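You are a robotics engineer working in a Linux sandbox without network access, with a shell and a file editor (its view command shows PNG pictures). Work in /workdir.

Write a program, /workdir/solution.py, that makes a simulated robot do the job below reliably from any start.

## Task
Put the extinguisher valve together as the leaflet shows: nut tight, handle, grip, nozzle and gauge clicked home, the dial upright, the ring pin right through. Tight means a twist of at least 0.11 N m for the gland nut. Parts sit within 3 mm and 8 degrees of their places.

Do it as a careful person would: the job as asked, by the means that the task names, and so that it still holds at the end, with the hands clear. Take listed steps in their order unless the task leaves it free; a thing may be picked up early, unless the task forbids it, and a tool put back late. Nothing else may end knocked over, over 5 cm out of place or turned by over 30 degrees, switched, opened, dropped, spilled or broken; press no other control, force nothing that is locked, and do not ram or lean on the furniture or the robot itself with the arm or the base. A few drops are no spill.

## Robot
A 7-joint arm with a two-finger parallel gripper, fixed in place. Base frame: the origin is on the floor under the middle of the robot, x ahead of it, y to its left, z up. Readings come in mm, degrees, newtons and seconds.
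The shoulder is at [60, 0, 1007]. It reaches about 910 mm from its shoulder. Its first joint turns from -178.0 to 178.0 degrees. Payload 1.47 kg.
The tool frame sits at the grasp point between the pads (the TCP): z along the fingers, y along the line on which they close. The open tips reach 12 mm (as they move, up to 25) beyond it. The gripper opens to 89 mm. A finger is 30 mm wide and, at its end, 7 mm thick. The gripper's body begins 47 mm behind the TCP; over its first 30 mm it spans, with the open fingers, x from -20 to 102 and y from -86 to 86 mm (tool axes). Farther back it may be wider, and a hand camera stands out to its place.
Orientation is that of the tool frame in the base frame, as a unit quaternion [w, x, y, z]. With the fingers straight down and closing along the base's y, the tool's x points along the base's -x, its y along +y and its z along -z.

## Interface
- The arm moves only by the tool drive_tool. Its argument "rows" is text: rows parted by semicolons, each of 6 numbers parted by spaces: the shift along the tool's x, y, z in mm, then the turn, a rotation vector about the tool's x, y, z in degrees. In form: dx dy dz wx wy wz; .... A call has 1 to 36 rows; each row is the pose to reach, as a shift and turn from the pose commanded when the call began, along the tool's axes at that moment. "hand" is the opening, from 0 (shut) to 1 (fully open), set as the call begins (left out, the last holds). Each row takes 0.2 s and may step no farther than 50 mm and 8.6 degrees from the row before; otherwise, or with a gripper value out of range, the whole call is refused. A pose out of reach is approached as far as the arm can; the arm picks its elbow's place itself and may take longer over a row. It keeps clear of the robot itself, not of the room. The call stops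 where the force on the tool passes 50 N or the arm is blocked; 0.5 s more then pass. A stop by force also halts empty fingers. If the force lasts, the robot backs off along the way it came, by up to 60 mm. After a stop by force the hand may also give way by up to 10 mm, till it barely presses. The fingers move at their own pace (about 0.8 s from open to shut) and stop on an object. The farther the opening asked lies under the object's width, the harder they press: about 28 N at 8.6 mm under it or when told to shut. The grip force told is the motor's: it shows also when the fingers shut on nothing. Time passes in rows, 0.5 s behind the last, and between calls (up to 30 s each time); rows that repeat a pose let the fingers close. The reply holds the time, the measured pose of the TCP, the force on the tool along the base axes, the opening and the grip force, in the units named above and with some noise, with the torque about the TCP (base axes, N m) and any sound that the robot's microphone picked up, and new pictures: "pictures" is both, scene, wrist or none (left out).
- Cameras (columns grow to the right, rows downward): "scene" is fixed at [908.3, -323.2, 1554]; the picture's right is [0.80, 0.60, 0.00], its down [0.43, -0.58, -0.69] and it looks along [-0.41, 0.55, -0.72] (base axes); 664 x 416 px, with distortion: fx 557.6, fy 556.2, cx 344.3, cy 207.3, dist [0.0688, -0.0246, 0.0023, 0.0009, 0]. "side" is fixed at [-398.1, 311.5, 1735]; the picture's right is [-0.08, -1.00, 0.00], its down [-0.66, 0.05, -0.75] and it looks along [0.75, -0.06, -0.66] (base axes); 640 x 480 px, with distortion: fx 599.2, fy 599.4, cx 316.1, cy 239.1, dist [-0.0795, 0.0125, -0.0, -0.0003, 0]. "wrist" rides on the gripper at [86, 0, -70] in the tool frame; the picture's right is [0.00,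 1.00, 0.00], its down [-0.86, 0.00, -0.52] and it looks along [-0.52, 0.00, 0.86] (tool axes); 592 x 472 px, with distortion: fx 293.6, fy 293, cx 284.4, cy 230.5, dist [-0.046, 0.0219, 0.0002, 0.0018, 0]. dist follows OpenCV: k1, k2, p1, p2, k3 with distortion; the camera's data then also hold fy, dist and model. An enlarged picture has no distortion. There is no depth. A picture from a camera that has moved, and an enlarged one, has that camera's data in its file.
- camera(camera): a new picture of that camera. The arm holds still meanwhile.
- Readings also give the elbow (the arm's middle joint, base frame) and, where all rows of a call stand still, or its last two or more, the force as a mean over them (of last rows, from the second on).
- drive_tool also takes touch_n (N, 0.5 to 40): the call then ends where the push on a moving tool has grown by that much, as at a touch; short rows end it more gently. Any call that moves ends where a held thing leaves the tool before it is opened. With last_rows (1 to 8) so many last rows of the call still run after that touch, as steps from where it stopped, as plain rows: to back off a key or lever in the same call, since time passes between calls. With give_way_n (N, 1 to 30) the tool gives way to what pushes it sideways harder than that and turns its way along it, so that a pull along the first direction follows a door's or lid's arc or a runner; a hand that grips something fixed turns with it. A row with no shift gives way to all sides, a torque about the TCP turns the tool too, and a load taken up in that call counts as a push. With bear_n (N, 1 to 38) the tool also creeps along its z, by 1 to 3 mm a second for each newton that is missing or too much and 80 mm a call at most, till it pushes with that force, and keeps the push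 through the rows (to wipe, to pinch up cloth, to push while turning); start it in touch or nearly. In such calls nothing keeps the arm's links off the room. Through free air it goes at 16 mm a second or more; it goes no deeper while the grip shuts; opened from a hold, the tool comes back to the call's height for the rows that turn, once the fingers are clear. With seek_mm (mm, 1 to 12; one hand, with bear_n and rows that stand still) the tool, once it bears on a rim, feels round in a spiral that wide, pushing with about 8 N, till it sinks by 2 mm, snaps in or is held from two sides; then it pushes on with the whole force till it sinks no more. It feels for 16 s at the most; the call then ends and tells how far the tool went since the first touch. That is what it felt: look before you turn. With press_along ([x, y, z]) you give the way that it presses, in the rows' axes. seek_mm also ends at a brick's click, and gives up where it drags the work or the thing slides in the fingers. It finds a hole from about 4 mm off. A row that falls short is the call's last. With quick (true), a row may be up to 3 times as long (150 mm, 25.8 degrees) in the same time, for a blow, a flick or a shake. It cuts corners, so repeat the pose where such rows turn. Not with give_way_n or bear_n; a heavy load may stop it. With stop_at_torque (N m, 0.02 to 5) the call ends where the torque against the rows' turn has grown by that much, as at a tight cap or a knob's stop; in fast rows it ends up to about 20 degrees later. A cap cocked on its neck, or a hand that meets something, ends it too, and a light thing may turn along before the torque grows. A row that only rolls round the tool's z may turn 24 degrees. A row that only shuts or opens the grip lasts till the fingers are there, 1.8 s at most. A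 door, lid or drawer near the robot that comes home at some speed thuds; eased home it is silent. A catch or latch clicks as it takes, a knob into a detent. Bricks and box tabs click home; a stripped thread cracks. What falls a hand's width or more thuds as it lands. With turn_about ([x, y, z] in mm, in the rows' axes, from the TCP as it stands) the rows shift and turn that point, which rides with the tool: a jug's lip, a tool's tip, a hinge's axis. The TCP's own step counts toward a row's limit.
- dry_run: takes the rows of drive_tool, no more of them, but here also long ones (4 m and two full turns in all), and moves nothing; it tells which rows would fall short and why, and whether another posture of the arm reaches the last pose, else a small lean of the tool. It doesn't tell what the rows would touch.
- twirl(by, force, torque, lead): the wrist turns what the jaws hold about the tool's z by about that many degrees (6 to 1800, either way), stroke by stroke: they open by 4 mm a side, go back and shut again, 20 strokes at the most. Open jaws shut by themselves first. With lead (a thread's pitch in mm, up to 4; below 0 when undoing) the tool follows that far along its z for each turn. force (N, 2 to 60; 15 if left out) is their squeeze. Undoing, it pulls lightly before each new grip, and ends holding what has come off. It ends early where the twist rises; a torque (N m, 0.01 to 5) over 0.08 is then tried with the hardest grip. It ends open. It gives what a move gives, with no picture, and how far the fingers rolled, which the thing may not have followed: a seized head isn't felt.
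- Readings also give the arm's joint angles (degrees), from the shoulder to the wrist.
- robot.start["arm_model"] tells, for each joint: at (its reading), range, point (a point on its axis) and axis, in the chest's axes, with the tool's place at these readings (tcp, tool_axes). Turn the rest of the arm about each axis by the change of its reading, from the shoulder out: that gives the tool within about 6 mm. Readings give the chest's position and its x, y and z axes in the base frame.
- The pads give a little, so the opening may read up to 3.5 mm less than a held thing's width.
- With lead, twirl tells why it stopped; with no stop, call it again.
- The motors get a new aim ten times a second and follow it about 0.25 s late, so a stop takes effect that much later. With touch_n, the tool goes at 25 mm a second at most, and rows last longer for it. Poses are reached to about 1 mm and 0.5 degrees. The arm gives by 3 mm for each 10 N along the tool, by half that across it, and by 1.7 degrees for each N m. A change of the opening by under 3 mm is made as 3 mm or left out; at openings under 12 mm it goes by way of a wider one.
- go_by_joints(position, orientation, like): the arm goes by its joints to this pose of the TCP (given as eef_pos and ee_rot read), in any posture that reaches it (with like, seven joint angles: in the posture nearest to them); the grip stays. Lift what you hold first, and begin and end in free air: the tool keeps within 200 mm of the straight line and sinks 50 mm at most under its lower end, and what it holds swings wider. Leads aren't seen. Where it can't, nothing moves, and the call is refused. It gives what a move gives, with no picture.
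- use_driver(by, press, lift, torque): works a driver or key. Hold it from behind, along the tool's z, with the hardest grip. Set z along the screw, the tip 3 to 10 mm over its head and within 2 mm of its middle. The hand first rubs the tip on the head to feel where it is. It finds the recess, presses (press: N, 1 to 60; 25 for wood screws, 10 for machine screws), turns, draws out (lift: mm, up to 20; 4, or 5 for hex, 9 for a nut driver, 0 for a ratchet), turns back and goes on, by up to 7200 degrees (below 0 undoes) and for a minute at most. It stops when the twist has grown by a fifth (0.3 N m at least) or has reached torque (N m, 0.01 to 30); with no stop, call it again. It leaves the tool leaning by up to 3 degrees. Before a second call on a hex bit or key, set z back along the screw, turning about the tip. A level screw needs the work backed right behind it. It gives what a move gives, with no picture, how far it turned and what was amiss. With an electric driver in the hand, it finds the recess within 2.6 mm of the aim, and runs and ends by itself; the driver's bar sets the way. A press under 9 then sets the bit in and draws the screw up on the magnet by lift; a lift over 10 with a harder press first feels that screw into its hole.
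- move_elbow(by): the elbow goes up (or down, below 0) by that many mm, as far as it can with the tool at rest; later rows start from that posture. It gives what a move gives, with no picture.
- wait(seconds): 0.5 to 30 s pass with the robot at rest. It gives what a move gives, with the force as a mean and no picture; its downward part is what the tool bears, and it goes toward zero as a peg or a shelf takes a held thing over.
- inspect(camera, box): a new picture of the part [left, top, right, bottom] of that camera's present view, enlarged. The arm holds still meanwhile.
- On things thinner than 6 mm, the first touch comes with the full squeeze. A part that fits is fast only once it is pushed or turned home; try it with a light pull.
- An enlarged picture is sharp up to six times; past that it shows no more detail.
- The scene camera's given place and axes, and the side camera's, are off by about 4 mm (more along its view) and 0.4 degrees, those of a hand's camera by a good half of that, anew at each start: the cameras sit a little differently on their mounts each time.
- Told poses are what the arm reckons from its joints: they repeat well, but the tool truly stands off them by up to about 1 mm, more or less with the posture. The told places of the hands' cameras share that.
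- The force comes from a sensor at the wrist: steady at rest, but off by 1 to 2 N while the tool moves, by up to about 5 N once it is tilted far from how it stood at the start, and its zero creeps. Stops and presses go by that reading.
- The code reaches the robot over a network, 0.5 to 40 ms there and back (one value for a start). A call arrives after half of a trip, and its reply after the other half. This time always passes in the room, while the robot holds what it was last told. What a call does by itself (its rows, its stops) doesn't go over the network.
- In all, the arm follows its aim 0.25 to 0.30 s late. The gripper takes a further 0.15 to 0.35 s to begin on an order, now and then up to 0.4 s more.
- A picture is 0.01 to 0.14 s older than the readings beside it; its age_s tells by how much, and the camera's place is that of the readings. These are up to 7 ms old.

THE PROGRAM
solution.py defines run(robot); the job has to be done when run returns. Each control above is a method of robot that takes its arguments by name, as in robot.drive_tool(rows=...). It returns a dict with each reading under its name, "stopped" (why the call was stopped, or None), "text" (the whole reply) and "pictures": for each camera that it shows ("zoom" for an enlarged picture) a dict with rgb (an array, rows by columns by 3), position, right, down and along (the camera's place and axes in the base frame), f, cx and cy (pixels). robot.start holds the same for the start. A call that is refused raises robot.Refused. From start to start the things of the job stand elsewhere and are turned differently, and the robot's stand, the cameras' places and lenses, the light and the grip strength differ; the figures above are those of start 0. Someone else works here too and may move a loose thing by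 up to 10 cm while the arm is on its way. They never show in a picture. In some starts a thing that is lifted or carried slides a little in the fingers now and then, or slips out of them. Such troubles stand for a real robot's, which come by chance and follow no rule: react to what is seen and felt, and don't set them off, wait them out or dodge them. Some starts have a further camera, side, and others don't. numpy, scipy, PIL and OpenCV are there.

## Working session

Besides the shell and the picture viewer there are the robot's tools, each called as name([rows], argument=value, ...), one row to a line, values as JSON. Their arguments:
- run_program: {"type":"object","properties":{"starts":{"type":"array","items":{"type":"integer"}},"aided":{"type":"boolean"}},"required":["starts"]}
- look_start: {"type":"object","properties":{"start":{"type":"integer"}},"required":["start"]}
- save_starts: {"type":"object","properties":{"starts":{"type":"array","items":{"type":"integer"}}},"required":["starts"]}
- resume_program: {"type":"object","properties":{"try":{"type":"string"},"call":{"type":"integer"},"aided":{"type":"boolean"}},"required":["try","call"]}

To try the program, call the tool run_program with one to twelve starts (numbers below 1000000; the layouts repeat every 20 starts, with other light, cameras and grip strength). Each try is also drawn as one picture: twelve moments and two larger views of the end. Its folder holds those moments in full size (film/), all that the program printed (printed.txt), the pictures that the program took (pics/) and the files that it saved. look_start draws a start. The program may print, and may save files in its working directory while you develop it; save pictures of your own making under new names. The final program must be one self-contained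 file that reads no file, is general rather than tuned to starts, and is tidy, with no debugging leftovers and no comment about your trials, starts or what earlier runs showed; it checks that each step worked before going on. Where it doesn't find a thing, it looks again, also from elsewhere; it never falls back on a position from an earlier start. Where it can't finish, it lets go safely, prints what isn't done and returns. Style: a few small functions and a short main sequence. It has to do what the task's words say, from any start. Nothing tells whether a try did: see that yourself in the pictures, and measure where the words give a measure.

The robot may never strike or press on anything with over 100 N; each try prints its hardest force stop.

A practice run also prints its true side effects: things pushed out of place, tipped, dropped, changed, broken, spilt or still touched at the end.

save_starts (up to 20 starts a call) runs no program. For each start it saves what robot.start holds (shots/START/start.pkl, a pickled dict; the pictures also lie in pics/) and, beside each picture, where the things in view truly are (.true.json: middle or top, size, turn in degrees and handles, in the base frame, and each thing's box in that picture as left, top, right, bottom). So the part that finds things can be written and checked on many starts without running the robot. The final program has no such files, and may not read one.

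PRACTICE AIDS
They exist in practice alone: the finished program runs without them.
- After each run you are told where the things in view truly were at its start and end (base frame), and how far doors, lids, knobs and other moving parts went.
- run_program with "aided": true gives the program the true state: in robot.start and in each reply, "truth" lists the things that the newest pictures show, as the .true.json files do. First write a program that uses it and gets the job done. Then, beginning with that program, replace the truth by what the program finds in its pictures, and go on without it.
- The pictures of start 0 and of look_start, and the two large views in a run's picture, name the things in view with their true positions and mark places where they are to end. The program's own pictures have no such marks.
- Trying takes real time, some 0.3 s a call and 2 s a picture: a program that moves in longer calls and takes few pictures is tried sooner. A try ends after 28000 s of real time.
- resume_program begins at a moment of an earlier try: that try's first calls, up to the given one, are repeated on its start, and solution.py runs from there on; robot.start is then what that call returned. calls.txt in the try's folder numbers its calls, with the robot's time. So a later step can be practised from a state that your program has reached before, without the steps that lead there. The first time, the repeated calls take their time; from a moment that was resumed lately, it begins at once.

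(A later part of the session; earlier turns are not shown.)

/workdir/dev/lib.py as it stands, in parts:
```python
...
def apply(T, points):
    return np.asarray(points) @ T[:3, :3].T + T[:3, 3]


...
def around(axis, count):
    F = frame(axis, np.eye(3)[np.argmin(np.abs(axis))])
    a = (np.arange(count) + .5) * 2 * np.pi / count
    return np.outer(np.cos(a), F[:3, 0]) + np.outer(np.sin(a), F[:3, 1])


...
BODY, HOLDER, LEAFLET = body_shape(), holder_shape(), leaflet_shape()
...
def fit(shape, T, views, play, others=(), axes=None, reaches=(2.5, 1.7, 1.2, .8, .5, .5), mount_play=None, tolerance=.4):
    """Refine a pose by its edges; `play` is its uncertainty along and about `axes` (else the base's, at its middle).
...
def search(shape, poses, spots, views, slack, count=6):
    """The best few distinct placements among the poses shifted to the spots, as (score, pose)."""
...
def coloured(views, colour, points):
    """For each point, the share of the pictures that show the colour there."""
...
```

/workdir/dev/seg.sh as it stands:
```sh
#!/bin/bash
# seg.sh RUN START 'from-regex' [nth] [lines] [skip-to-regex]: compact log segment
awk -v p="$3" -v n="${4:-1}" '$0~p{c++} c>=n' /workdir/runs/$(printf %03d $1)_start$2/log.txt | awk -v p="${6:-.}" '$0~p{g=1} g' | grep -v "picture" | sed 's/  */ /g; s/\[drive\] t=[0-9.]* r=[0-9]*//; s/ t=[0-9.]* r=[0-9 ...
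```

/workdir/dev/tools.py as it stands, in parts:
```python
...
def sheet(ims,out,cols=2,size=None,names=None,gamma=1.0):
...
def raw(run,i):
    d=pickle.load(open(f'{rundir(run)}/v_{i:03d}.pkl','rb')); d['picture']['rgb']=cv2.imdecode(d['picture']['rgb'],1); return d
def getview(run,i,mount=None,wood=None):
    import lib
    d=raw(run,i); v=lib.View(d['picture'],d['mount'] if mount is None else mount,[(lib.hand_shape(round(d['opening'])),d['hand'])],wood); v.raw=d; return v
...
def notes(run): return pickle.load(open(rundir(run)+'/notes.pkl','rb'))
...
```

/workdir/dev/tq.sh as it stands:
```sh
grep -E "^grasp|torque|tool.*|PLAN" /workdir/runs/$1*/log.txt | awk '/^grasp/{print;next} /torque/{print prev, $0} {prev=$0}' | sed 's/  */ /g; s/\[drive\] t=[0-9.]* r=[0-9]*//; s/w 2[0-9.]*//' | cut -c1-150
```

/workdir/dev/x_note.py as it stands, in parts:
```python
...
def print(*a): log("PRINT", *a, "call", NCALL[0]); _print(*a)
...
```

```bash
cd /workdir; sed -i 's/printf %03d \$1/printf %03d $((10#$1))/' dev/seg.sh; W=170 dev/seg.sh 30 1 'PLAN gland' 1 22; echo; W=150 dev/seg.sh 30 7 'CHECKPOINT spring' 1 75
```

```text
PLAN gland nut rest 0 SEAT 2.2 w 27 tilts [0, 0] at [10 -120 8] call 118
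 119  [21.1 -152 112.6] w 35.6 F [-0.3 -0.3 0.1] | [11 -119 8] 0/66.0 
 120  [21.4 -152.6 131.4] w 35.3 F [-0.3 -0.1 -0.1] | [11 -119 8] 0/66.0 
 121 [go_by] [10.3 -120.1 129.7] w 35.3 F [-0.1 -0.1 -0] | [11 -119 8] 0/66.0 
 122  [11 -119.9 74] w 35.3 F [-0.3 -0.1 -0.2] | [11 -119 8] 0/66.0 
 pregrasp nut p35 0.92 moved [0.6 0.9 -0.2] turn [-0 -0 -0] err [0.2 0.3 0.9] tilt 0/0
 124  [11.6 -118.5 58.7] w 35.6 F [-0.3 -0.1 0.4] | [11 -119 8] 0/66.0 
 125  [11.1 -119.9 58.9] w 35.6 F [-0.5 -0.4 0.2] | [11 -119 8] 0/66.0 
 126  [11.3 -119.4 28.6] w 35.3 F [-0.3 -0.4 0.3] | [11 -119 8] 0/66.0 
 127  [11.3 -119.4 28.7] w 27.4 F [-0.2 -0.4 0.3] | [11 -119 8] 0/66.0 
 128  [11.3 -119.4 53.1] w 27.4 F [-0.3 -0.3 -0.3] | [11 -119 32] 0/66.0 tool [0.6 -0.5 20.7] 
 129  [11.1 -119.1 134.5] w 27.4 F [-0.1 -0.3 -0.5] | [11 -119 114] 0/66.0 tool [0.4 -0.1 20.1] 
 130 [go_by] [2.7 -12.2 157.5] w 0.0 F [-0.4 0 -0.4] | [135 -253 -142] 85/59.0 tool [-231.9 145 299.8] thud the held thing left the tool; the commanded pose is now the 
PRINT the gland nut slipped out of the fingers; trying again call 130
 131  [2.8 -12.2 192.6] w 0.0 F [-0.1 -0.3 -0.1] | [70 -567 -736] 90/21.0 thud 
 132 [go_by] [-72.3 -21.1 194.8] w 0.0 F [-0.5 -0.4 0.2] | [70 -567 -736] 90/21.0 
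 133  [-72.3 -20.9 195] w 88.9 F [-0.3 -0.5 0.2] | [70 -567 -736] 90/21.0 
 135 [go_by] [-78.5 -30.3 182.4] w 88.9 F [-0.2 -0.6 0.2] | [70 -567 -736] 90/21.0 
 136 [go_by] [12.1 -84.9 186.8] w 88.9 F [-0.4 -0.7 -0] | [70 -567 -736] 90/21.0 
 final nut p37 0.27 moved [0.5 0.1 -1.1] turn [0.2 -0.2 -0.1] err [69 -567.2 -831.7] tilt 90/0
CHECKPOINT gland nut 137
 138 [go_by] [-281.7 -200.9 272.2] w 88.9 F [-0.2 -0.4 0.3] | [70 -567 -736] 90/21.0 

CHECKPOINT spring 50
 51 [go_by] [246.7 -37.7 159.2] w 88.8 F [-0.3 -0.7 -0.3] | [297 49 12] 0/-56.0 
 52 [go_by] [265.8 47.8 119] w 88.8 F [0.4 0.2 0.2] | [297 49 12] 0/-56.0 
 53  [266.8 47.7 109.2] w 88.8 F [-0.3 0 -0.1] | [297 49 12] 0/-56.0 
 55  [266 47.1 163.8] w 88.8 F [0.1 0.3 -0.3] | [297 49 12] 0/-56.0 
 56 [go_by] [335 -7.5 183.3] w 88.8 F [-0.1 -1.1 -1] | [297 49 12] 0/-56.0 
 57  [334.8 -8 89.4] w 88.8 F [-0.1 -0.8 -0.2] | [297 49 12] 0/-56.0 
 59  [335 -8.1 138.2] w 88.8 F [0.1 -0.9 -1] | [297 49 12] 0/-56.0 
 60 [go_by] [-31 22.6 220.8] w 88.8 F [-0.2 -0.1 -0.1] | [297 49 12] 0/-56.0 
 61 [go_by] [-218.9 -158.6 289.3] w 88.8 F [-0.2 0.4 -0.1] | [297 49 12] 0/-56.0 
 63 [go_by] [-250.8 -33.4 266.5] w 88.8 F [0.1 -0.2 -0.1] | [297 49 12] 0/-56.0 
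 65 [go_by] [-107.3 -101.2 260.9] w 88.8 F [-0.2 0.4 -0.1] | [297 49 12] 0/-56.0 
 67 [go_by] [-64.5 -1 266.1] w 88.8 F [-0 -0.3 -0.8] | [297 49 12] 0/-56.0 
 69 [go_by] [136.2 -122.3 266.9] w 88.8 F [-0.2 -0.1 -0] | [297 49 12] 0/-56.0 
 71 [go_by] [145.4 9.7 262] w 88.8 F [0.4 -0.7 -0.5] | [297 49 12] 0/-56.0 
 73 [go_by] [-93.6 -152.7 270.4] w 88.8 F [-0.2 -0.2 -0.5] | [297 49 12] 0/-56.0 
 75 [go_by] [-99.6 21.4 270.3] w 88.8 F [-0.6 -0.2 -1] | [297 49 12] 0/-56.0 
 77 [go_by] [85.7 -208.1 270.3] w 88.8 F [0.4 -0.8 -0.9] | [297 49 12] 0/-56.0 
 79 [go_by] [96.7 -15.7 270.3] w 88.8 F [-0.1 -0.6 -0.7] | [297 49 12] 0/-56.0 
 81 [go_by] [264.3 -220.9 270.7] w 88.8 F [0.4 -0.4 -1] | [297 49 12] 0/-56.0 
 83 [go_by] [265.1 -104.9 228.4] w 88.8 F [0.8 -1.4 -0.7] | [297 49 12] 0/-56.0 
 85 [go_by] [246.7 -36.6 158.6] w 88.8 F [0.5 -0.6 -0.6] | [297 49 12] 0/-56.0 
 86 [go_by] [264.7 48.9 118.8] w 88.8 F [-0.2 0.4 -0.8] | [297 49 12] 0/-56.0 
 87  [265.8 47.7 109.9] w 88.8 F [0.4 0.1 -0.2] | [297 49 12] 0/-56.0 
 89  [266 47.2 163.3] w 88.8 F [0.4 0.2 -0.9] | [297 49 12] 0/-56.0 
 90 [go_by] [334.8 -7.2 184.2] w 88.8 F [-0.3 -1.1 -0.8] | [297 49 12] 0/-56.0 
 91  [334.2 -7.2 88.3] w 88.8 F [0.1 -0.5 -0.6] | [297 49 12] 0/-56.0 
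PLAN spring rest 1 SEAT 8.0 w 14 tilts [45, 45] at [302 47 7] call 92
 93  [334.2 -7.3 88.5] w 23.1 F [0.1 -0.6 -0.6] | [297 49 12] 0/-56.0 
 94  [333.3 -7.5 232] w 23.1 F [0.2 -0.8 -0.7] | [297 49 12] 0/-56.0 
 95 [go_by] [326.6 -36.5 165.7] w 23.1 F [0.1 0.4 -0.3] | [297 49 12] 0/-56.0 
 96 [go_by] [255.1 29.2 229] w 23.1 F [0.4 -0.5 -0.6] | [297 49 12] 0/-56.0 
 97  [255.4 29.4 61.3] w 23.1 F [0.7 -0.3 -0.3] | [297 49 12] 0/-56.0 
 pregrasp spring p38 0.47 moved [-1.7 0.9 0] turn [-0.1 0 -0] err [-3.4 0.8 4.9] tilt 0/90
 99  [263.2 33.3 50.9] w 23.1 F [1 -0.6 -0] | [297 49 12] 0/-56.0 
 100  [263.6 34.4 50.8] w 23.1 F [0.4 -0.5 -0.5] | [297 49 12] 0/-56.0 
 101  [282.9 42.1 30] w 23.1 F [0.4 -0.4 -0.1] | [297 49 12] 0/-56.0 
 102  [282.9 42.1 30.1] w 14.4 F [0.5 -0.6 -0.2] | [297 48 12] 0/-56.0 
 103  [282.9 42.3 54.7] w 14.4 F [0.4 -0.6 -0.3] | [296 48 37] 0/-56.0 tool [-2.7 -0.8 23] 
 104  [282.3 41.3 179.6] w 14.4 F [-0.1 -0.6 -0.9] | [297 47 162] 0/-56.0 tool [-1.6 -0.6 23.8] 
 105 [go_by] [242.9 37.2 166] w 14.4 F [0.2 0.5 -0.4] | [251 29 146] 42/-59.0 tool [-2.2 -0.5 23.6] 
 106 [go_by] [6.2 22.3 180.5] w 14.4 F [-0.3 0.8 -0.3] | [2 4 166] 90/-60.0 tool [-2.2 0.4 23.6] 
 107  [6 22.9 140.5] w 14.4 F [0.1 0.4 -0.2] | [2 6 126] 90/-60.0 tool [-1.7 0.3 23] 
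 108  [5.9 22.8 140.7] w 14.4 F [-0 0.4 -0.4] | [1 5 126] 90/-60.0 tool [-2.1 -0.2 23.7] 
 inhand spring p39 0.48 moved [0 -0 -1.4] turn [-0 -0.3 0] err [1.1 5 4.4] tilt 90/0
 host p39 0.00 moved [-0.1 0.4 0.3] turn [0 -0 -0]
 110  [6.2 23.4 141.9] w 14.4 F [0.3 0.6 -0.4] | [2 6 127] 90/-60.0 tool [-1.8 0.2 23.7] 
 111  [6.4 23.2 122.1] w 14.4 F [-0.3 0.8 0.5] | [2 6 107] 90/-60.0 tool [-1.5 -0.1 23.7] st 9
 left -4.1 call 111
 112  [6.4 23.1 122.1] w 23.7 F [-0.1 0.7 0.1] | [-0 5 106] 79/-48.0 
 113  [13.5 51.1 150.4] w 23.7 F [-0.1 0.8 -0.2] | [-0 5 106] 79/-48.0 
 114 [go_by] [-0 45.3 178.9] w 23.7 F [0.2 0.4 -0.3] | [-0 5 106] 79/-48.0 
 115 [go_by] [-37 1.4 188.2] w 23.7 F [0.8 0.1 -0.2] | [-0 5 106] 79/-48.0 
 116  [-36.7 1.9 187.9] w 88.8 F [0.3 -0.1 -0] | [-0 5 106] 79/-48.0 
 final spring p40 0.87 moved [-0.2 0.4 0.1] turn [-0.1 0.4 0] err [-0.1 4.8 29.4] tilt 79/0
CHECKPOINT stem 117
 118 [go_by] [252.8 -130.6 124.2] w 88.8 F [0.6 0.1 0] | [328 -149 22] 0/57.0 
 119  [252.7 -133 103] w 88.8 F [0.3 -0.4 0.1] | [328 -149 22] 0/57.0 
 121  [253.7 -133.1 169.5] w 88.8 F [-0 -0.3 -0] | [328 -149 22] 0/57.0 
 122 [go_by] [273.2 -187.7 141.5] w 88.8 F [0.4 0.6 0] | [328 -149 22] 0/57.0 
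 123 [go_by] [322.3 -185.2 163.6] w 88.8 F [-0.1 -0.1 0.1] | [328 -149 22] 0/57.0 
 124  [321.6 -185.2 127.5] w 88.8 F [-0.4 -0.4 -0.4] | [328 -149 22] 0/57.0 
PLAN stem rest 0 SEAT 0.6 w 8 tilts [0, 0] at [328 -150 22] call 125
 126  [321.4 -185.3 127.5] w 16.8 F [-0.1 -0.4 -0.4] | [328 -149 22] 0/57.0 
 127  [321.5 -185 131.5] w 16.8 F [-0.2 -0.4 -0.5] | [328 -149 22] 0/57.0 
 128 [go_by] [328.5 -149 130.5] w 16.8 F [-0 -0.1 -0.7] | [328 -149 22] 0/57.0 
 129  [328.4 -150.4 95.8] w 16.8 F [-0.1 -0.1 -0.4] | [328 -149 22] 0/57.0 
 pregrasp stem p43 0.92 moved [-0.2 0.4 -0] turn [-0 -0 -0] err [0.2 0.4 -0.4] tilt 0/0
 131  [327.7 -149.9 81.2] w 16.8 F [0.2 0.1 0] | [328 -149 22] 0/57.0 
 132  [327.8 -150.1 50.9] w 16.8 F [0.4 0.1 0.1] | [328 -149 22] 0/57.0 
 133  [327.8 -150.1 51] w 8.1 F [0.3 0 -0.1] | [328 -149 22] 0/57.0 
 134  [328.1 -149.8 75.7] w 8.1 F [-0.4 -0.1 -0.8] | [329 -150 47] 0/57.0 tool [0.7 0.1 29.2] 
 135  [327.8 -150.4 156.5] w 8.1 F [-0.2 -0.1 -0.8] | [329 -150 127] 0/57.0 tool [1.3 -0.3 30] 
 136 [go_by] [0.9 -0.6 157.9] w 8.1 F [-0.1 0.1 -0.7] | [0 0 129] 0/102.0 tool [0.6 -0.8 29.4] thud 
 137  [-1.4 -1 157.7] w 8.1 F [-0.5 0.1 -0.5] | [-1 0 129] 0/102.0 tool [1.1 0 29.2] 
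```

```bash
cd /workdir; grep -n "picture" runs/030_start7/log.txt | sed -n 20,48p | tr '\n' ' '; cat dev/t16.py; sed -n 1,200p dev/tools.py | grep -A12 "^def getview\|^def crop\|^def sheet"
```

```text
46:    46 [picture 19] 48:    48 [picture 20] 50:    50 [picture 21] 55:    54 [picture 22] 59:    58 [picture 23] 63:    62 [picture 24] 65:    64 [picture 25] 67:    66 [picture 26] 69:    68 [picture 27] 71:    70 [picture 28] 73:    72 [picture 29] 75:    74 [picture 30] 77:    76 [picture 31] 79:    78 [picture 32] 81:    80 [picture 33] 83:    82 [picture 34] 85:    84 [picture 35] 89:    88 [picture 36] 93:    92 [picture 37] 100:    98 [picture 38] 112:    109 [picture 39] 123:    117 [picture 40] 128:    120 [picture 41] 133:    125 [picture 42] 139:    130 [picture 43] 148:    138 [picture 44] 159:    146 [picture 45] 161:    148 [picture 46] 164:    150 [picture 47] """t16.py RUN START CHECKPOINT PIC PART: replay an examine"""
from tools import *
import lib
from lib import *
from t14 import load_cell
run,start,c,k,pi=map(int,sys.argv[1:6])
cell=load_cell(run,start,c); part=cell.parts[pi]
M=cell.mount@nudge(np.array(eval(os.environ.get('M','[0]*6'))))
views=[getview((run,start),j,M,cell.wood) for j in (k,k+1)]
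t=[t for t in views[0].raw['truth'] if (sys.argv[6] if sys.argv[6:] else part.name.split()[-1]) in t['name'] and not t['name'].startswith('tap')][0]; middle=np.array(t['centre']); print(t)
floor=floor_spots(cell); floor=floor[norm((floor-middle)[:,:2])<part.shape.radius+20]
views=cell.screened(views)
for n,rest,spots in trials(cell,part,views,floor) if os.environ.get('V') else ():
    print('rest',n,len(spots),[('%.2f'%s,(apply(T,part.shape.middle)-middle).round(0).tolist(),round(clearance(part.shape,T,cell.fixtures,0),1)) for s,T in search(part.shape,part.placements(rest,max(16,int(part.shape.radius))),spots,views,2.4)])
F=recognise(cell,views,2.4,floor,part)
for f in F: print(f.part.name,f.rest,'%.2f'%f.score,(f.middle-middle).round(1),'tilt %.1f'%angle(f.pose[:3,2],Z))
F=F[:4]
if F: sheet([crop(v,f.part.shape,[f.pose],350,margin=1.6) for v in views for f in F],'v/a.png',len(F),names=['%s %d %.2f'%(f.part.name,f.rest,f.score) for v in views for f in F])
def sheet(ims,out,cols=2,size=None,names=None,gamma=1.0):
    g=[]
    for i,x in enumerate(ims):
        im=(x['rgb'] if isinstance(x,dict) else x)[:,:,::-1].copy()
        if gamma!=1: im=(255*(im/255.)**gamma).astype(np.uint8)
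        if size is None: size=im.shape[1::-1]
        if im.shape[1::-1]!=tuple(size): im=cv2.resize(im,size,interpolation=cv2.INTER_AREA)
        n=names[i] if names else (x.get('name','') if isinstance(x,dict) else '')
        cv2.putText(im,str(n),(4,16),0,0.55,(0,255,255),1); g.append(im)
    while len(g)%cols: g.append(g[0]*0)
    cv2.imwrite(out,np.vstack([np.hstack(g[i:i+cols]) for i in range(0,len(g),cols)]))
def rundir(run): return glob.glob(f'/workdir/runs/{int(run):03d}_*')[0]
def raw(run,i):
--
def getview(run,i,mount=None,wood=None):
    import lib
    d=raw(run,i); v=lib.View(d['picture'],d['mount'] if mount is None else mount,[(lib.hand_shape(round(d['opening'])),d['hand'])],wood); v.raw=d; return v
def draw(view,things,colour=(0,255,0),im=None,scale=1):
    import lib
    if im is None: im=cv2.resize(view.rgb,None,fx=scale,fy=scale,interpolation=cv2.INTER_CUBIC)
    for shape,T in things:
        p,_=lib.visible_edges(shape,T,view)
        for u,v in (view.project(p)[0]+.5)*scale-.5:
            if 0<=u<im.shape[1]-1 and 0<=v<im.shape[0]-1: im[int(round(v)),int(round(u))]=colour
    return im
def rundir(run):
    if isinstance(run,tuple): return f'/workdir/runs/{run[0]:03d}_start{run[1]}'
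--
def crop(view,shape,poses,size=400,gamma=.7,margin=1.25):
    import lib
    cols=[(0,255,0),(255,0,255),(0,255,255)]
    uv=view.project(lib.apply(poses[0],shape.cloud))[0];c=(uv.min(0)+uv.max(0))/2;h=max((uv.max(0)-uv.min(0)).max()/2*margin,40);k=size/2/h
    im=cv2.warpAffine(view.rgb,np.array([[k,0,size/2-k*c[0]],[0,k,size/2-k*c[1]]]),(size,size),flags=cv2.INTER_CUBIC);im=(255*(im/255.)**gamma).astype(np.uint8)
    for T,col in zip(poses,cols):
        p,_=lib.visible_edges(shape,T,view);p=p[view.sees(p)]
        for u,v in (view.project(p)[0]-c)*k+size/2: cv2.circle(im,(int(round(u)),int(round(v))),1,col,-1)
    return im
```

```bash
cd /workdir; cat > /tmp/s.py <<'EOF'
from tools import *
ims=[raw((30,7),i)['picture']['rgb'] for i in (22,23,36,37,38,39,40,46)]
sheet(ims,'v/a.png',4,(400,320),names=[22,23,36,37,38,39,40,46],gamma=.8)
EOF
dev/py /tmp/s.py; V=1 dev/py dev/t16.py 30 7 50 22 0 | cut -c1-400; cp v/a.png v/b.png; dev/py /tmp/s.py
```

```text
{'name': 'valve spring', 'centre': [684.0, 73.0, 762.0], 'size': [14.0, 14.0, 24.0], 'yaw': -56.0, 'tilt': 0, 'foot_top_z': [750.0, 774.0]}
rest 0 6 [('0.42', [-1.0, -6.0, -0.0], np.float64(0.0))]
rest 1 5 [('0.53', [2.0, -4.0, -5.0], np.float64(0.0))]
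spring 1 0.52 [ 2.6 -5.1 -4.9] tilt 90.0
```

View /workdir/v/a.png

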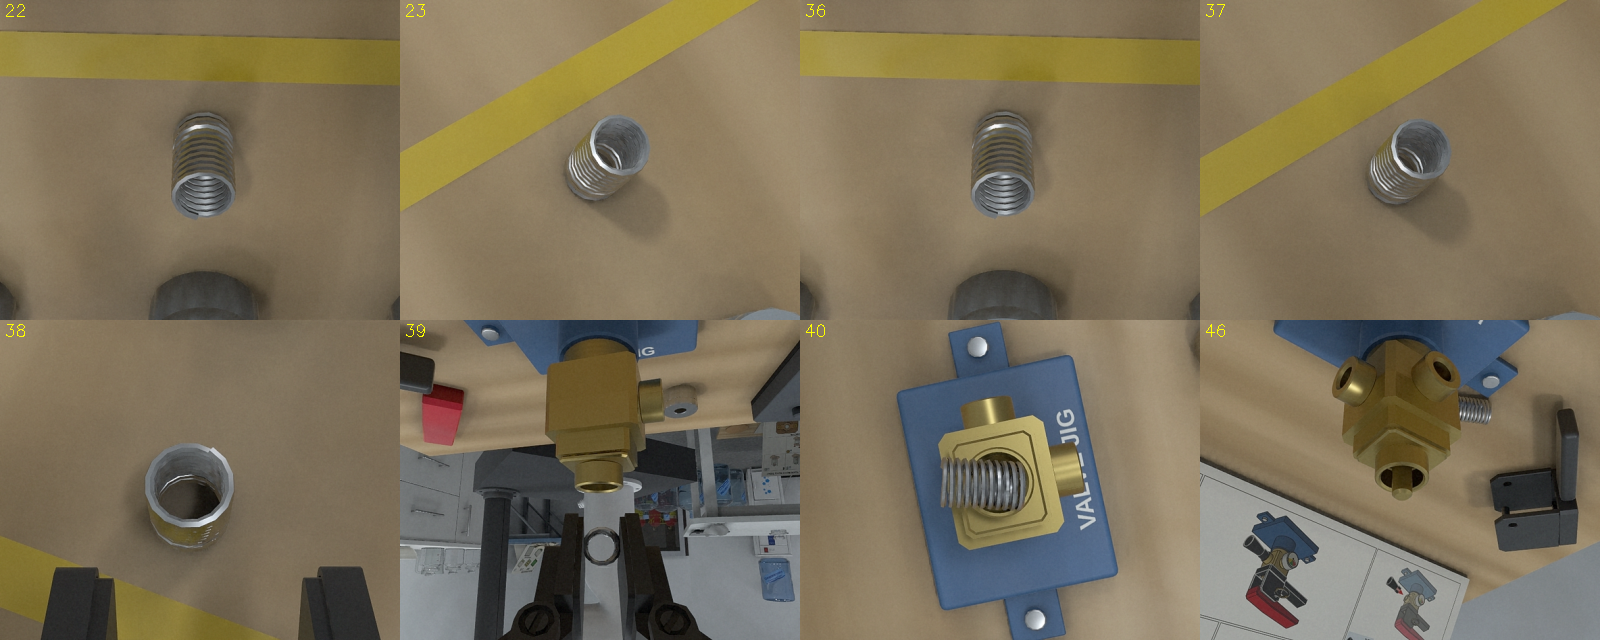

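```bash
cd /workdir; W=140 dev/seg.sh 30 14 'CHECKPOINT handle' 1 200 | grep -v "go_by" | head -60; grep -h -A40 "PLAN stem.*SEAT" runs/02[3-9]*/log.txt runs/030*/log.txt | grep "left" | awk '{printf "%s ", $2}'
```

```text
CHECKPOINT handle 200
 202  [-179.5 19.1 155.8] w 88.8 F [0.2 -0.5 -0.6] | [-147 89 19] 90/114.0 
PLAN handle rest 1 STOPOVER 6.5 w 45.7 tilts [19, 69] at [-148 88 19] call 205
 206  [-104.5 23.6 155] w 54.8 F [-0.2 -0.4 -0.2] | [-147 89 19] 90/114.0 
 209  [-169.4 126.6 93] w 54.8 F [0 0 -0.1] | [-147 89 19] 90/114.0 
 pregrasp handle p60 0.81 moved [-0.4 0.3 -0.1] turn [0 0.2 0] err [1.7 1 0.5] tilt 90/90
 211  [-171.5 122 79.1] w 54.8 F [0.3 0.4 0] | [-147 89 19] 90/114.0 
 212  [-175.2 112.6 50.8] w 54.8 F [-0.1 0.4 0.1] | [-147 89 19] 90/114.0 
 213  [-175.2 112.6 50.9] w 46.0 F [0 0.5 0] | [-148 89 19] 90/113.0 
 214  [-175.1 113 75.4] w 46.0 F [-0.1 0.3 -0.5] | [-147 89 43] 90/113.0 tool [0.1 34.8 34.4] 
 215  [-172.7 92.3 197] w 17.6 F [-0.1 0.4 0.5] | [-170 38 17] 90/134.0 tool [13.8 22.2 186.3] st 5: the held thing left the tool; the comma
PRINT the hand was held up on its way; trying again call 215
CHECKPOINT handle 216
 219  [-243.4 -221.3 271.8] w 88.8 F [-0.2 0.1 -0] | [-170 38 18] 90/134.0 
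PLAN handle rest 1 STOPOVER 5.7 w 45.7 tilts [48, 42] at [-239 40 19] call 275
 276  [-123.6 -26 154.6] w 54.8 F [-0.2 -0.1 -0.2] | [-170 38 18] 90/134.0 
 279  [-210.1 -11.8 74.2] w 54.8 F [-0.4 -0.4 -0.1] | [-170 38 18] 90/134.0 
 pregrasp handle p89 0.31 moved [-0.5 0.1 0.1] turn [-0 0.1 0] err [68.9 -2.7 -0.9] tilt 90/90
PRINT the handle is no longer where it was; trying again call 280
CHECKPOINT handle 280
 281  [-208.8 -11.7 141] w 54.8 F [-0.1 -0.6 -0.1] | [-170 38 18] 90/134.0 
 284  [-257.6 -33.3 156.6] w 88.8 F [-0.1 -0.1 -0.4] | [-170 38 18] 90/134.0 
PLAN handle rest 1 STOPOVER 5.8 w 45.7 tilts [36, 54] at [-239 41 19] call 316
 317  [-123.8 -26.6 153.2] w 54.8 F [0.5 -0 -0] | [-170 38 18] 90/134.0 
 319  [-208.4 -2.5 82.6] w 54.8 F [0.4 -0.1 0.2] | [-170 38 18] 90/134.0 
 pregrasp handle p106 0.37 moved [-0.1 -0 0] turn [0 0.1 0] err [68.3 -2.9 -0.9] tilt 90/90
PRINT the handle is no longer where it was; trying again call 320
 321  [-208.3 -3.3 131.2] w 54.8 F [0.4 -0.4 0.2] | [-170 38 18] 90/134.0 
 324  [-288.2 -192.4 271.9] w 88.8 F [0.7 0.3 0.2] | [-170 38 18] 90/134.0 
CHECKPOINT handle 347
PLAN handle rest 2 STOPOVER 5.7 w 45.7 tilts [48, 42] at [-169 35 19] call 352
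 353  [-184.1 -15.9 154.3] w 54.8 F [0.9 0.2 -0.3] | [-170 38 18] 90/134.0 
 356  [-207.3 -11.2 74.2] w 54.8 F [0.6 0.1 -0.3] | [-170 38 18] 90/134.0 
 pregrasp handle p121 0.39 moved [-0.2 0 -0] turn [-0 -0 -0] err [-1 2.5 -0.8] tilt 90/90
PRINT the handle is no longer where it was; trying again call 357
CHECKPOINT handle 357
 358  [-206.6 -11.3 140.6] w 54.8 F [0.8 -0 -0.2] | [-170 38 18] 90/134.0 
 361  [-213.6 -10.4 161.8] w 88.8 F [0.7 0.6 -0.1] | [-170 38 18] 90/134.0 
PLAN handle rest 1 STOPOVER 5.8 w 45.7 tilts [42, 48] at [-238 41 19] call 364
 365  [-122.5 -27.7 154.4] w 54.8 F [0.6 0.3 -0.3] | [-170 38 18] 90/134.0 
 368  [-208.2 -7.8 78] w 54.8 F [0.7 0.1 -0.2] | [-170 38 18] 90/134.0 
 pregrasp handle p124 0.60 moved [0.1 0.2 0] turn [0 0.2 -0] err [68 -3.2 -0.9] tilt 90/90
 370  [-207.4 2.5 66.6] w 54.8 F [0.7 -0.1 -0.4] | [-170 38 18] 90/134.0 
 371  [-206.8 3.3 66.6] w 54.8 F [0.9 0.2 -0.4] | [-170 38 18] 90/134.0 
 372  [-204.8 23.2 44.8] w 54.8 F [0.7 0.1 -0.3] | [-170 38 18] 90/134.0 
 373  [-204.8 23.1 44.8] w 46.0 F [0.7 0 -0.2] | [-171 36 18] 90/131.0 
 374  [-205.4 23.1 69.8] w 46.0 F [0.5 0.1 -0.7] | [-171 36 43] 90/131.0 tool [-6.9 33.2 30] 
 375  [-204.5 22.3 244.3] w 46.0 F [0.8 -0.1 -0.5] | [-170 35 217] 90/131.0 tool [-7.1 33.2 30.3] 
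 378  [-146.2 53.2 63.8] w 46.0 F [1.5 0.9 -1.4] | [-163 15 49] 0/54.0 tool [-6.6 32.4 29.5] 
 inhand handle p125 0.43 moved [0 0.1 -0.5] turn [0.1 0 -0] err [16.8 -64.3 0.8] tilt 0/0
 380  [-146.2 53.2 62.8] w 46.0 F [1.3 0.8 -1.2] | [-163 15 48] 0/54.0 tool [-6.6 32.4 29.5] 
 381  [-146.2 53.7 62.7] w 46.0 F [1.4 1.1 -1.6] | [-163 15 48] 0/54.0 tool [-6.5 32.8 29.7] 
 382  [-146 54.4 41.9] w 46.0 F [1.6 1.4 -0.6] | [-163 15 27] 0/54.0 tool [-6.6 33.5 30.1] st 9
 383  [-146 54.4 41.8] w 54.8 F [1.5 1.2 -0.9] | [-163 15 27] 0/54.0 
 384  [-117.3 61.9 68.4] w 54.8 F [1.2 0.8 -1] | [-163 15 27] 0/54.0 
CHECKPOINT handle 384
 385  [-116.9 62 186.7] w 54.8 F [2 1 -1] | [-163 15 27] 0/54.0 
 388  [-206.9 10.5 163.5] w 54.8 F [0.9 0.1 -0.5] | [-163 15 27] 0/54.0 
 389  [-206.9 10.5 163.5] w 88.8 F [0.7 0 -0.3] | [-163 15 27] 0/54.0 
PLAN handle rest 0 SEAT 0.4 w 37.6 tilts [0, 0] at [-164 15 27] call 422
2.8 2.8 2.4 2.5 2.6 0.2 15.6 7.3 -0.6 -0.0 0.2 -0.3 -0.3 10.2 -0.9 0.1 10.8 0.5 -0.3 -0.7 -0.2 -0.5 0.1 11.9 -0.0 -0.1 -0.5 0.2 10.3 0.1 -5.9 
```

```bash
cd /workdir; grep -n "picture\|CHECKPOINT\|PLAN" runs/030_start14/log.txt | awk '/CHECKPOINT handle 216/{f=1} f' | head -70 | sed 's/^[0-9]*: *//' | tr '\n' ' ' | cut -c1-1500; echo; V=1 dev/py dev/t16.py 30 14 357 122 3 | cut -c1-400
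```

```text
CHECKPOINT handle 216 220 [picture 61] 222 [picture 62] 224 [picture 63] 226 [picture 64] 228 [picture 65] 230 [picture 66] 232 [picture 67] 234 [picture 68] 236 [picture 69] 238 [picture 70] 240 [picture 71] 242 [picture 72] 245 [picture 73] 247 [picture 74] 249 [picture 75] 251 [picture 76] 253 [picture 77] 255 [picture 78] 257 [picture 79] 259 [picture 80] 261 [picture 81] 263 [picture 82] 265 [picture 83] 267 [picture 84] 269 [picture 85] 271 [picture 86] 273 [picture 87] 275 [picture 88] PLAN handle rest 1 STOPOVER 5.7 w 45.7 tilts [48, 42] at [-239.   40.   19.] call 275 280 [picture 89] CHECKPOINT handle 280 285 [picture 90] 287 [picture 91] 289 [picture 92] 291 [picture 93] 293 [picture 94] 295 [picture 95] 297 [picture 96] 299 [picture 97] 302 [picture 98] 304 [picture 99] 306 [picture 100] 308 [picture 101] 310 [picture 102] 312 [picture 103] 314 [picture 104] 316 [picture 105] PLAN handle rest 1 STOPOVER 5.8 w 45.7 tilts [36, 54] at [-239.   41.   19.] call 316 320 [picture 106] 325 [picture 107] 327 [picture 108] 329 [picture 109] 331 [picture 110] 333 [picture 111] 335 [picture 112] 337 [picture 113] 339 [picture 114] 341 [picture 115] 343 [picture 116] 345 [picture 117] 347 [picture 118] CHECKPOINT handle 347 350 [picture 119] 352 [picture 120] PLAN handle rest 2 STOPOVER 5.7 w 45.7 tilts [48, 42] at [-169.   35.   19.] call 352 357 [picture 121] CHECKPOINT handle 357 362 [picture 122] 364 [picture 123] 

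{'name': 'carrying handle', 'centre': [381.0, 431.0, 768.0], 'size': [115.0, 38.0, 54.0], 'yaw': 134.0, 'tilt': 90, 'foot_top_z': [743.0, 792.0]}
rest 0 341 [('0.45', [-52.0, 46.0, 9.0], np.float64(0.0)), ('0.41', [17.0, 21.0, 9.0], np.float64(0.0)), ('0.40', [-8.0, 43.0, 9.0], np.float64(0.0)), ('0.39', [-5.0, 2.0, 9.0], np.float64(0.0)), ('0.36', [-0.0, 20.0, 9.0], np.float64(0.0)), ('0.36', [-37.0, 49.0, 9.0], np.float64(0.0))]
rest 1 375 [('0.66', [-46.0, 50.0, 1.0], np.float64(0.0)), ('0.52', [4.0, 2.0, 1.0], np.float64(0.0)), ('0.50', [-57.0, 4.0, 1.0], np.float64(0.0)), ('0.48', [-9.0, -5.0, 1.0], np.float64(0.0)), ('0.46', [-60.0, 38.0, 1.0], np.float64(0.0)), ('0.44', [-2.0, 45.0, 1.0], np.float64(0.0))]
rest 2 375 [('0.71', [-0.0, 1.0, 1.0], np.float64(0.0)), ('0.54', [-47.0, 47.0, 1.0], np.float64(0.0)), ('0.48', [-1.0, 42.0, 1.0], np.float64(0.0)), ('0.46', [-42.0, 62.0, 1.0], np.float64(0.0)), ('0.44', [8.0, -11.0, 1.0], np.float64(0.0)), ('0.40', [-15.0, 46.0, 1.0], np.float64(0.0))]
rest 3 329 [('0.52', [-2.0, 17.0, -3.0], np.float64(0.0)), ('0.48', [-95.0, 28.0, -3.0], np.float64(0.0)), ('0.48', [-83.0, 47.0, -3.0], np.float64(0.0)), ('0.45', [-44.0, 50.0, -3.0], np.float64(0.0)), ('0.44', [6.0, 4.0, -3.0], np.float64(0.0)), ('0.44', [-66.0, 43.0, -3.0], np.float64(0.0))]
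rest 4 333 [('0.53', [-45.0, 46.0, 9.0], np.float64(0.0)), ('0.49', [-6.0, 14.0, 9.0], np.float64(0.0)), ('0.45', [-10.0, -4.0, 9.0], np.float64(0.0)), ('0.43', [-60.0, 41.0, 9.0], np.float64(0.0)), ('0.42', [-30.0, 37.0, 9.0], np.float64(0.0)), ('0.41', [-60.0, 26.0, 9.0], np.float64(0.0))]
rest 5 153 [('0.44', [-45.0, 16.0, 39.0], np.float64(0.0)), ('0.35', [-75.0, 37.0, 39.0], np.float64(0.0)), ('0.34', [-54.0, 34.0, 39.0], np.float64(0.0)), ('0.34', [-92.0, 30.0, 39.0], np.float64(0.0)), ('0.33', [-64.0, 5.0, 39.0], np.float64(0.0)), ('0.33', [-85.0, 7.0, 39.0], np.float64(0.0))]
handle 1 0.55 [-46.   50.3   0.9] tilt 90.0
nozzle 0 0.45 [-32.9  15.6  -8.9] tilt 85.7
nozzle 0 0.44 [ 40.9 -10.4  -8.8] tilt 85.7
```

View /workdir/v/a.png

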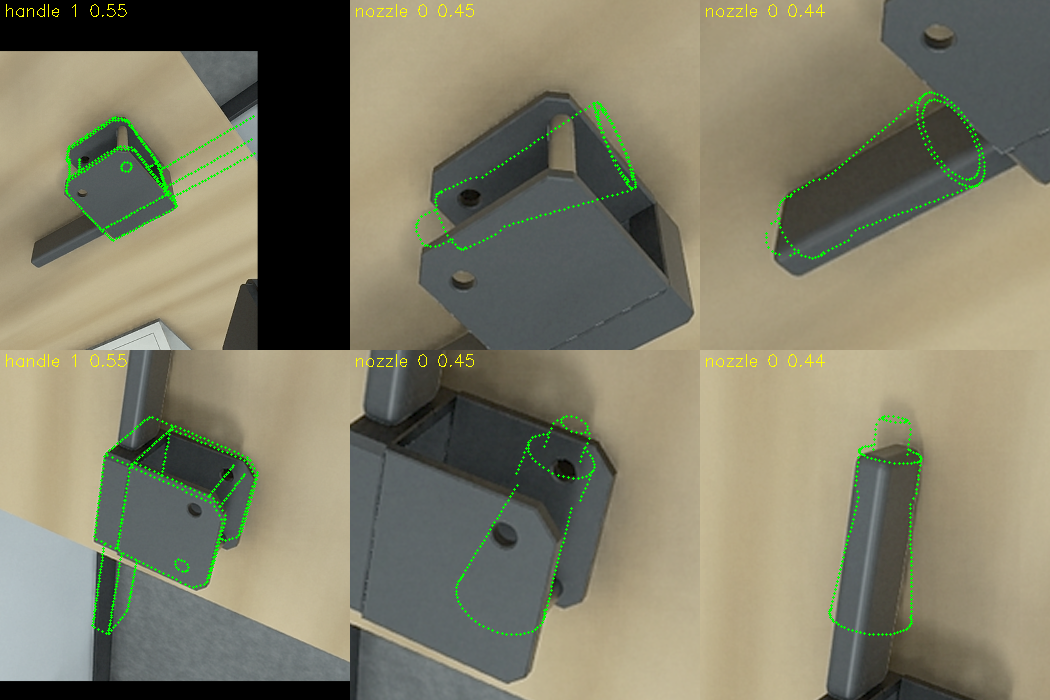

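```bash
cd /workdir; for f in runs/02[0-9]_*/log.txt runs/030*/log.txt; do n=$(grep -c "left the tool" $f); g=$(grep -c "^PLAN" $f); echo -n "$(dirname $f | sed 's/runs.//; s/_start/:/') $n/$g  "; done; echo; cat > /tmp/s.py <<'EOF'
from tools import *
from lib import *
import glob,re
for d in sorted(glob.glob('/workdir/runs/0[23]*_start*')):
    m=re.search(r'(\d+)_start(\d+)',d); r=(int(m[1]),int(m[2]))
    try: N=notes(r)
    except Exception: continue
    for n in N:
        if n['what']=='final' and n['part']==0:
            try: v=getview(r,n['pic'],None,n['wood'])
            except Exception as e: continue
            T=fit(BODY,n['valve'],[v],(1.3,1.3,1.3,.2,.2,.3))[0]
            rim=apply(T,10*around(Z,24)+99*Z); sh=apply(T,12.5*around(Z,24)+88*Z)
            print(r,'%.2f'%n['score'],*['%s %.2f %.2f'%(c,coloured([v],c,rim).mean(),coloured([v],c,sh).mean()) for c in ('gold','bright','dark')])
EOF
dev/py /tmp/s.py
```

```text
020:2 2/9  020:5 0/12  021:5 0/0  022:0 0/0  022:2 0/0  022:5 0/0  022:9 0/0  023:0 0/2  023:2 1/12  023:5 0/2  024:0 0/12  024:13 1/14  024:18 3/12  024:2 0/11  024:3 0/7  024:5 0/9  025:5 0/1  026:5 0/1  027:1 3/23  027:12 0/12  027:13 0/10  027:14 0/10  027:18 0/33  027:7 0/11  028:1 1/4  029:1 0/1  030:1 1/5  030:12 0/12  030:13 2/12  030:14 2/14  030:18 0/9  030:7 0/2  
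(23, 0) 0.65 gold 0.78 0.55 bright 0.00 0.00 dark 0.00 0.00
(23, 2) 0.65 gold 0.73 0.52 bright 0.00 0.00 dark 0.00 0.00
(23, 5) 0.64 gold 0.83 0.70 bright 0.00 0.00 dark 0.00 0.00
(24, 0) 0.69 gold 0.76 0.53 bright 0.00 0.00 dark 0.00 0.00
(24, 13) 0.62 gold 0.98 0.68 bright 0.00 0.00 dark 0.00 0.00
(24, 18) 0.66 gold 0.66 0.59 bright 0.00 0.00 dark 0.00 0.00
(24, 2) 0.71 gold 0.69 0.49 bright 0.00 0.00 dark 0.00 0.00
(24, 3) 0.59 gold 0.75 0.71 bright 0.00 0.00 dark 0.00 0.00
(24, 3) 0.55 gold 0.77 0.70 bright 0.00 0.00 dark 0.00 0.00
(24, 5) 0.67 gold 0.82 0.66 bright 0.00 0.00 dark 0.00 0.00
(27, 1) 0.64 gold 0.76 0.68 bright 0.00 0.00 dark 0.00 0.00
(27, 12) 0.72 gold 0.92 0.62 bright 0.00 0.00 dark 0.00 0.00
(27, 13) 0.66 gold 0.94 0.65 bright 0.00 0.00 dark 0.00 0.00
(27, 14) 0.69 gold 0.81 0.56 bright 0.00 0.00 dark 0.00 0.00
(27, 18) 0.65 gold 0.68 0.66 bright 0.00 0.00 dark 0.00 0.00
(27, 7) 0.64 gold 0.87 0.63 bright 0.00 0.00 dark 0.00 0.00
(30, 1) 0.65 gold 0.71 0.68 bright 0.00 0.00 dark 0.00 0.00
(30, 12) 0.80 gold 0.88 0.62 bright 0.00 0.00 dark 0.00 0.00
(30, 13) 0.68 gold 0.93 0.63 bright 0.00 0.00 dark 0.00 0.00
(30, 14) 0.65 gold 0.82 0.54 bright 0.00 0.00 dark 0.00 0.00
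(30, 18) 0.65 gold 0.66 0.61 bright 0.00 0.00 dark 0.00 0.00
(30, 7) 0.87 gold 0.58 0.47 bright 0.16 0.12 dark 0.17 0.18
```

```bash
cd /workdir; for f in runs/020_*/log.txt runs/023_*/log.txt runs/024_*/log.txt runs/027_*/log.txt runs/030*/log.txt; do awk -v f=$(dirname $f | sed 's/runs.//; s/_start/:/') '/^PLAN/{p=$2" "$3} /\[(drive|go_by)\]/{a[NR]=$0; k[++n]=NR} /left the tool/{print "== " f, p; for(i=n-2;i<=n;i++) print a[k[i]]}' $f; done | sed 's/  */ /g; s/ r=[0-9]*//; s/F \[[^]]*\]//; s/the held thing.*//; s/stopped in row/st/' | cut -c1-150
```

```text
== 020:2 grip 3.599411457208857
 234 [drive] t=446.5 [-175.24 -138.19 61.76] w 27.9  
 235 [drive] t=447.7 [-175.66 -139.32 141.76] w 27.9  
 236 [go_by] t=451.4 [-17.18 -11.08 177.96] w 0.0  thud 
== 020:2 nozzle 2.5314185396719457
 445 [drive] t=769.7 [72.31 0.42 82.86] w 20.1  st 7: the force on the tool changed by as much as was asked; the commanded pos [('stopped in row 7', "
 446 [drive] t=775.9 [46.64 0.72 83.06] w 16.1  snap st 3: it sank and bears again, or is held from two sides; the commanded pose i [('the tool went s
 447 [drive] t=777.3 [ 62.71 27.91 160.96] w 0.0  st 4: 
== 023:2 ring pin
 249 [drive] t=513.6 [140.35 76.78 85.52] w 12.7  
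 250 [drive] t=515.0 [140.35 76.78 85.62] w 4.0  
 251 [drive] t=516.4 [140.28 77.27 110.12] w 0.0  st 3: 
== 024:13 gauge rest
 759 [drive] t=1500.1 [ -5.5 -70.3 53.3] w 20.5  | [ -1. -31. 60.] 90/-45.0 snap 
 760 [drive] t=1500.8 [ -5.2 -71. 53.1] w 18.4  | [ -1. -31. 60.] 90/-45.0 
 761 [drive] t=1501.6 [ -6.3 -84.5 53.2] w 18.9  | [ -1. -31. 60.] 90/-45.0 st 2: 
== 024:18 handle rest
 196 [drive] t=406.3 [-135.6 77.4 50.8] w 54.3  | [-101. 75. 19.] 90/104.0 
 197 [drive] t=408.2 [-135.6 77.5 51. ] w 45.9  | [-100. 75. 19.] 90/104.0 
 198 [drive] t=409.4 [-135.5 77.2 75.8] w 35.1  | [-96. 93. 17.] 90/106.0 tool [25.9 42.8 53.1] st 3: 
== 024:18 handle rest
 290 [drive] t=568.1 [-123.6 114.4 40. ] w 45.9  | [-141. 79. 19.] 90/0.0 
 291 [drive] t=569.2 [-124.4 113.9 64.8] w 45.9  | [-141. 79. 44.] 90/0.0 tool [ -7.9 -34.5 25.2] 
 292 [drive] t=571.0 [-123.4 114.6 189.9] w 0.0  | [-88. 104. 19.] 90/-7.0 tool [-160.1 -10.6 69.5] st 5: 
== 024:18 handle rest
 332 [drive] t=636.2 [-72.2 135.8 52.6] w 45.9  | [-89. 103. 19.] 90/-8.0 
 333 [drive] t=637.4 [-72.1 135.7 78.1] w 45.9  | [-89. 103. 44.] 91/-8.0 tool [ 9.7 34.5 35.3] 
 334 [drive] t=638.8 [-72.4 135.9 199.6] w 30.8  | [-23. 91. 21.] 90/9.0 tool [149.9 38.2 111.8] st 5: 
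== 027:1 grip rest
 484 [drive] t=788.9 [-173.8 -137.8 36.5] w 28.1  | [-171. -82. 8.] 0/-138.0 
 485 [drive] t=790.0 [-173.4 -137.8 61. ] w 28.1  | [-171. -82. 32.] 0/-138.0 tool [46.6 -0. 42.3] 
 486 [drive] t=791.4 [-173.8 -137.5 140.9] w 0.0  | [-173. -87. 8.] 0/-143.0 tool [ 14.6 -1.5 141.3] st 3: 
== 027:1 grip rest
 882 [drive] t=1353.9 [-178.8 -141.3 35.5] w 28.1  | [-175. -83. 8.] 0/-139.0 
 883 [drive] t=1355.1 [-178. -141. 60.5] w 28.1  | [-174. -84. 33.] 0/-139.0 tool [48.2 0.4 41. ] 
 884 [drive] t=1356.3 [-179.1 -141.4 140.4] w 0.0  | [-172. -80. 14.] 90/-152.0 tool [ 26.9 4. 137.7] st 3: 
== 027:1 grip rest
 1054 [drive] t=1607.0 [-179.5 -40.8 31.5] w 28.1  | [-196. -102. 8.] 0/30.0 
 1055 [drive] t=1608.2 [-179.6 -41.6 56.4] w 20.5  | [-195. -102. 8.] 0/29.0 tool [-29.7 0.2 73.3] 
 1056 [drive] t=1608.7 [-179.5 -41.8 56.5] w 0.0  | [-195. -102. 8.] 0/29.0 tool [-29.6 0.1 73.3] st 1: 
== 030:1 gland nut
 128 [drive] t=217.9 [ 11.3 -119.4 53.1] w 27.4  | [ 11. -119. 32.] 0/66.0 tool [ 0.6 -0.5 20.7] 
 129 [drive] t=219.1 [ 11.1 -119.1 134.5] w 27.4  | [ 11. -119. 114.] 0/66.0 tool [ 0.4 -0.1 20.1] 
 130 [go_by] t=220.5 [ 2.7 -12.2 157.5] w 0.0  | [ 135. -253. -142.] 85/59.0 tool [-231.9 145. 299.8] thud 
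== 030:13 gauge rest
 480 [drive] t=931.2 [ -5.9 -70.2 53.9] w 23.2  | [ 0. -31. 60.] 90/-45.0 
 481 [drive] t=933.5 [ -6.1 -69.6 54.1] w 25.5  | [ 0. -31. 60.] 90/-45.0 
 482 [drive] t=935.0 [ -5.1 -72.3 54.2] w 20.0  | [ 0. -31. 60.] 89/-46.0 st 1: 
== 030:13 gauge rest
 511 [drive] t=981.3 [ -5.4 -69.8 54.2] w 17.9  | [ 1. -31. 60.] 90/-45.0 snap 
 512 [drive] t=982.1 [ -5.4 -70.7 54.2] w 16.1  | [ 1. -31. 60.] 90/-45.0 
 513 [drive] t=983.0 [ -5.6 -83. 54.7] w 20.5  | [ 1. -31. 60.] 90/-45.0 st 3: 
== 030:14 handle rest
 213 [drive] t=440.8 [-175.2 112.6 50.9] w 46.0  | [-148. 89. 19.] 90/113.0 
 214 [drive] t=441.9 [-175.1 113. 75.4] w 46.0  | [-147. 89. 43.] 90/113.0 tool [ 0.1 34.8 34.4] 
 215 [drive] t=443.4 [-172.7 92.3 197. ] w 17.6  | [-170. 38. 17.] 90/134.0 tool [ 13.8 22.2 186.3] st 5: 
== 030:14 gauge rest
 586 [drive] t=1149.2 [ -6.5 -71.5 54.2] w 20.8  | [ 0. -32. 61.] 90/-46.0 
 587 [drive] t=1150.9 [ -6.3 -69. 54.3] w 29.2  | [ 0. -31. 61.] 90/-45.0 snap 
 588 [drive] t=1152.3 [ -5.3 -71.4 53.8] w 20.4  | [ 0. -31. 61.] 90/-45.0 st 1: 
```

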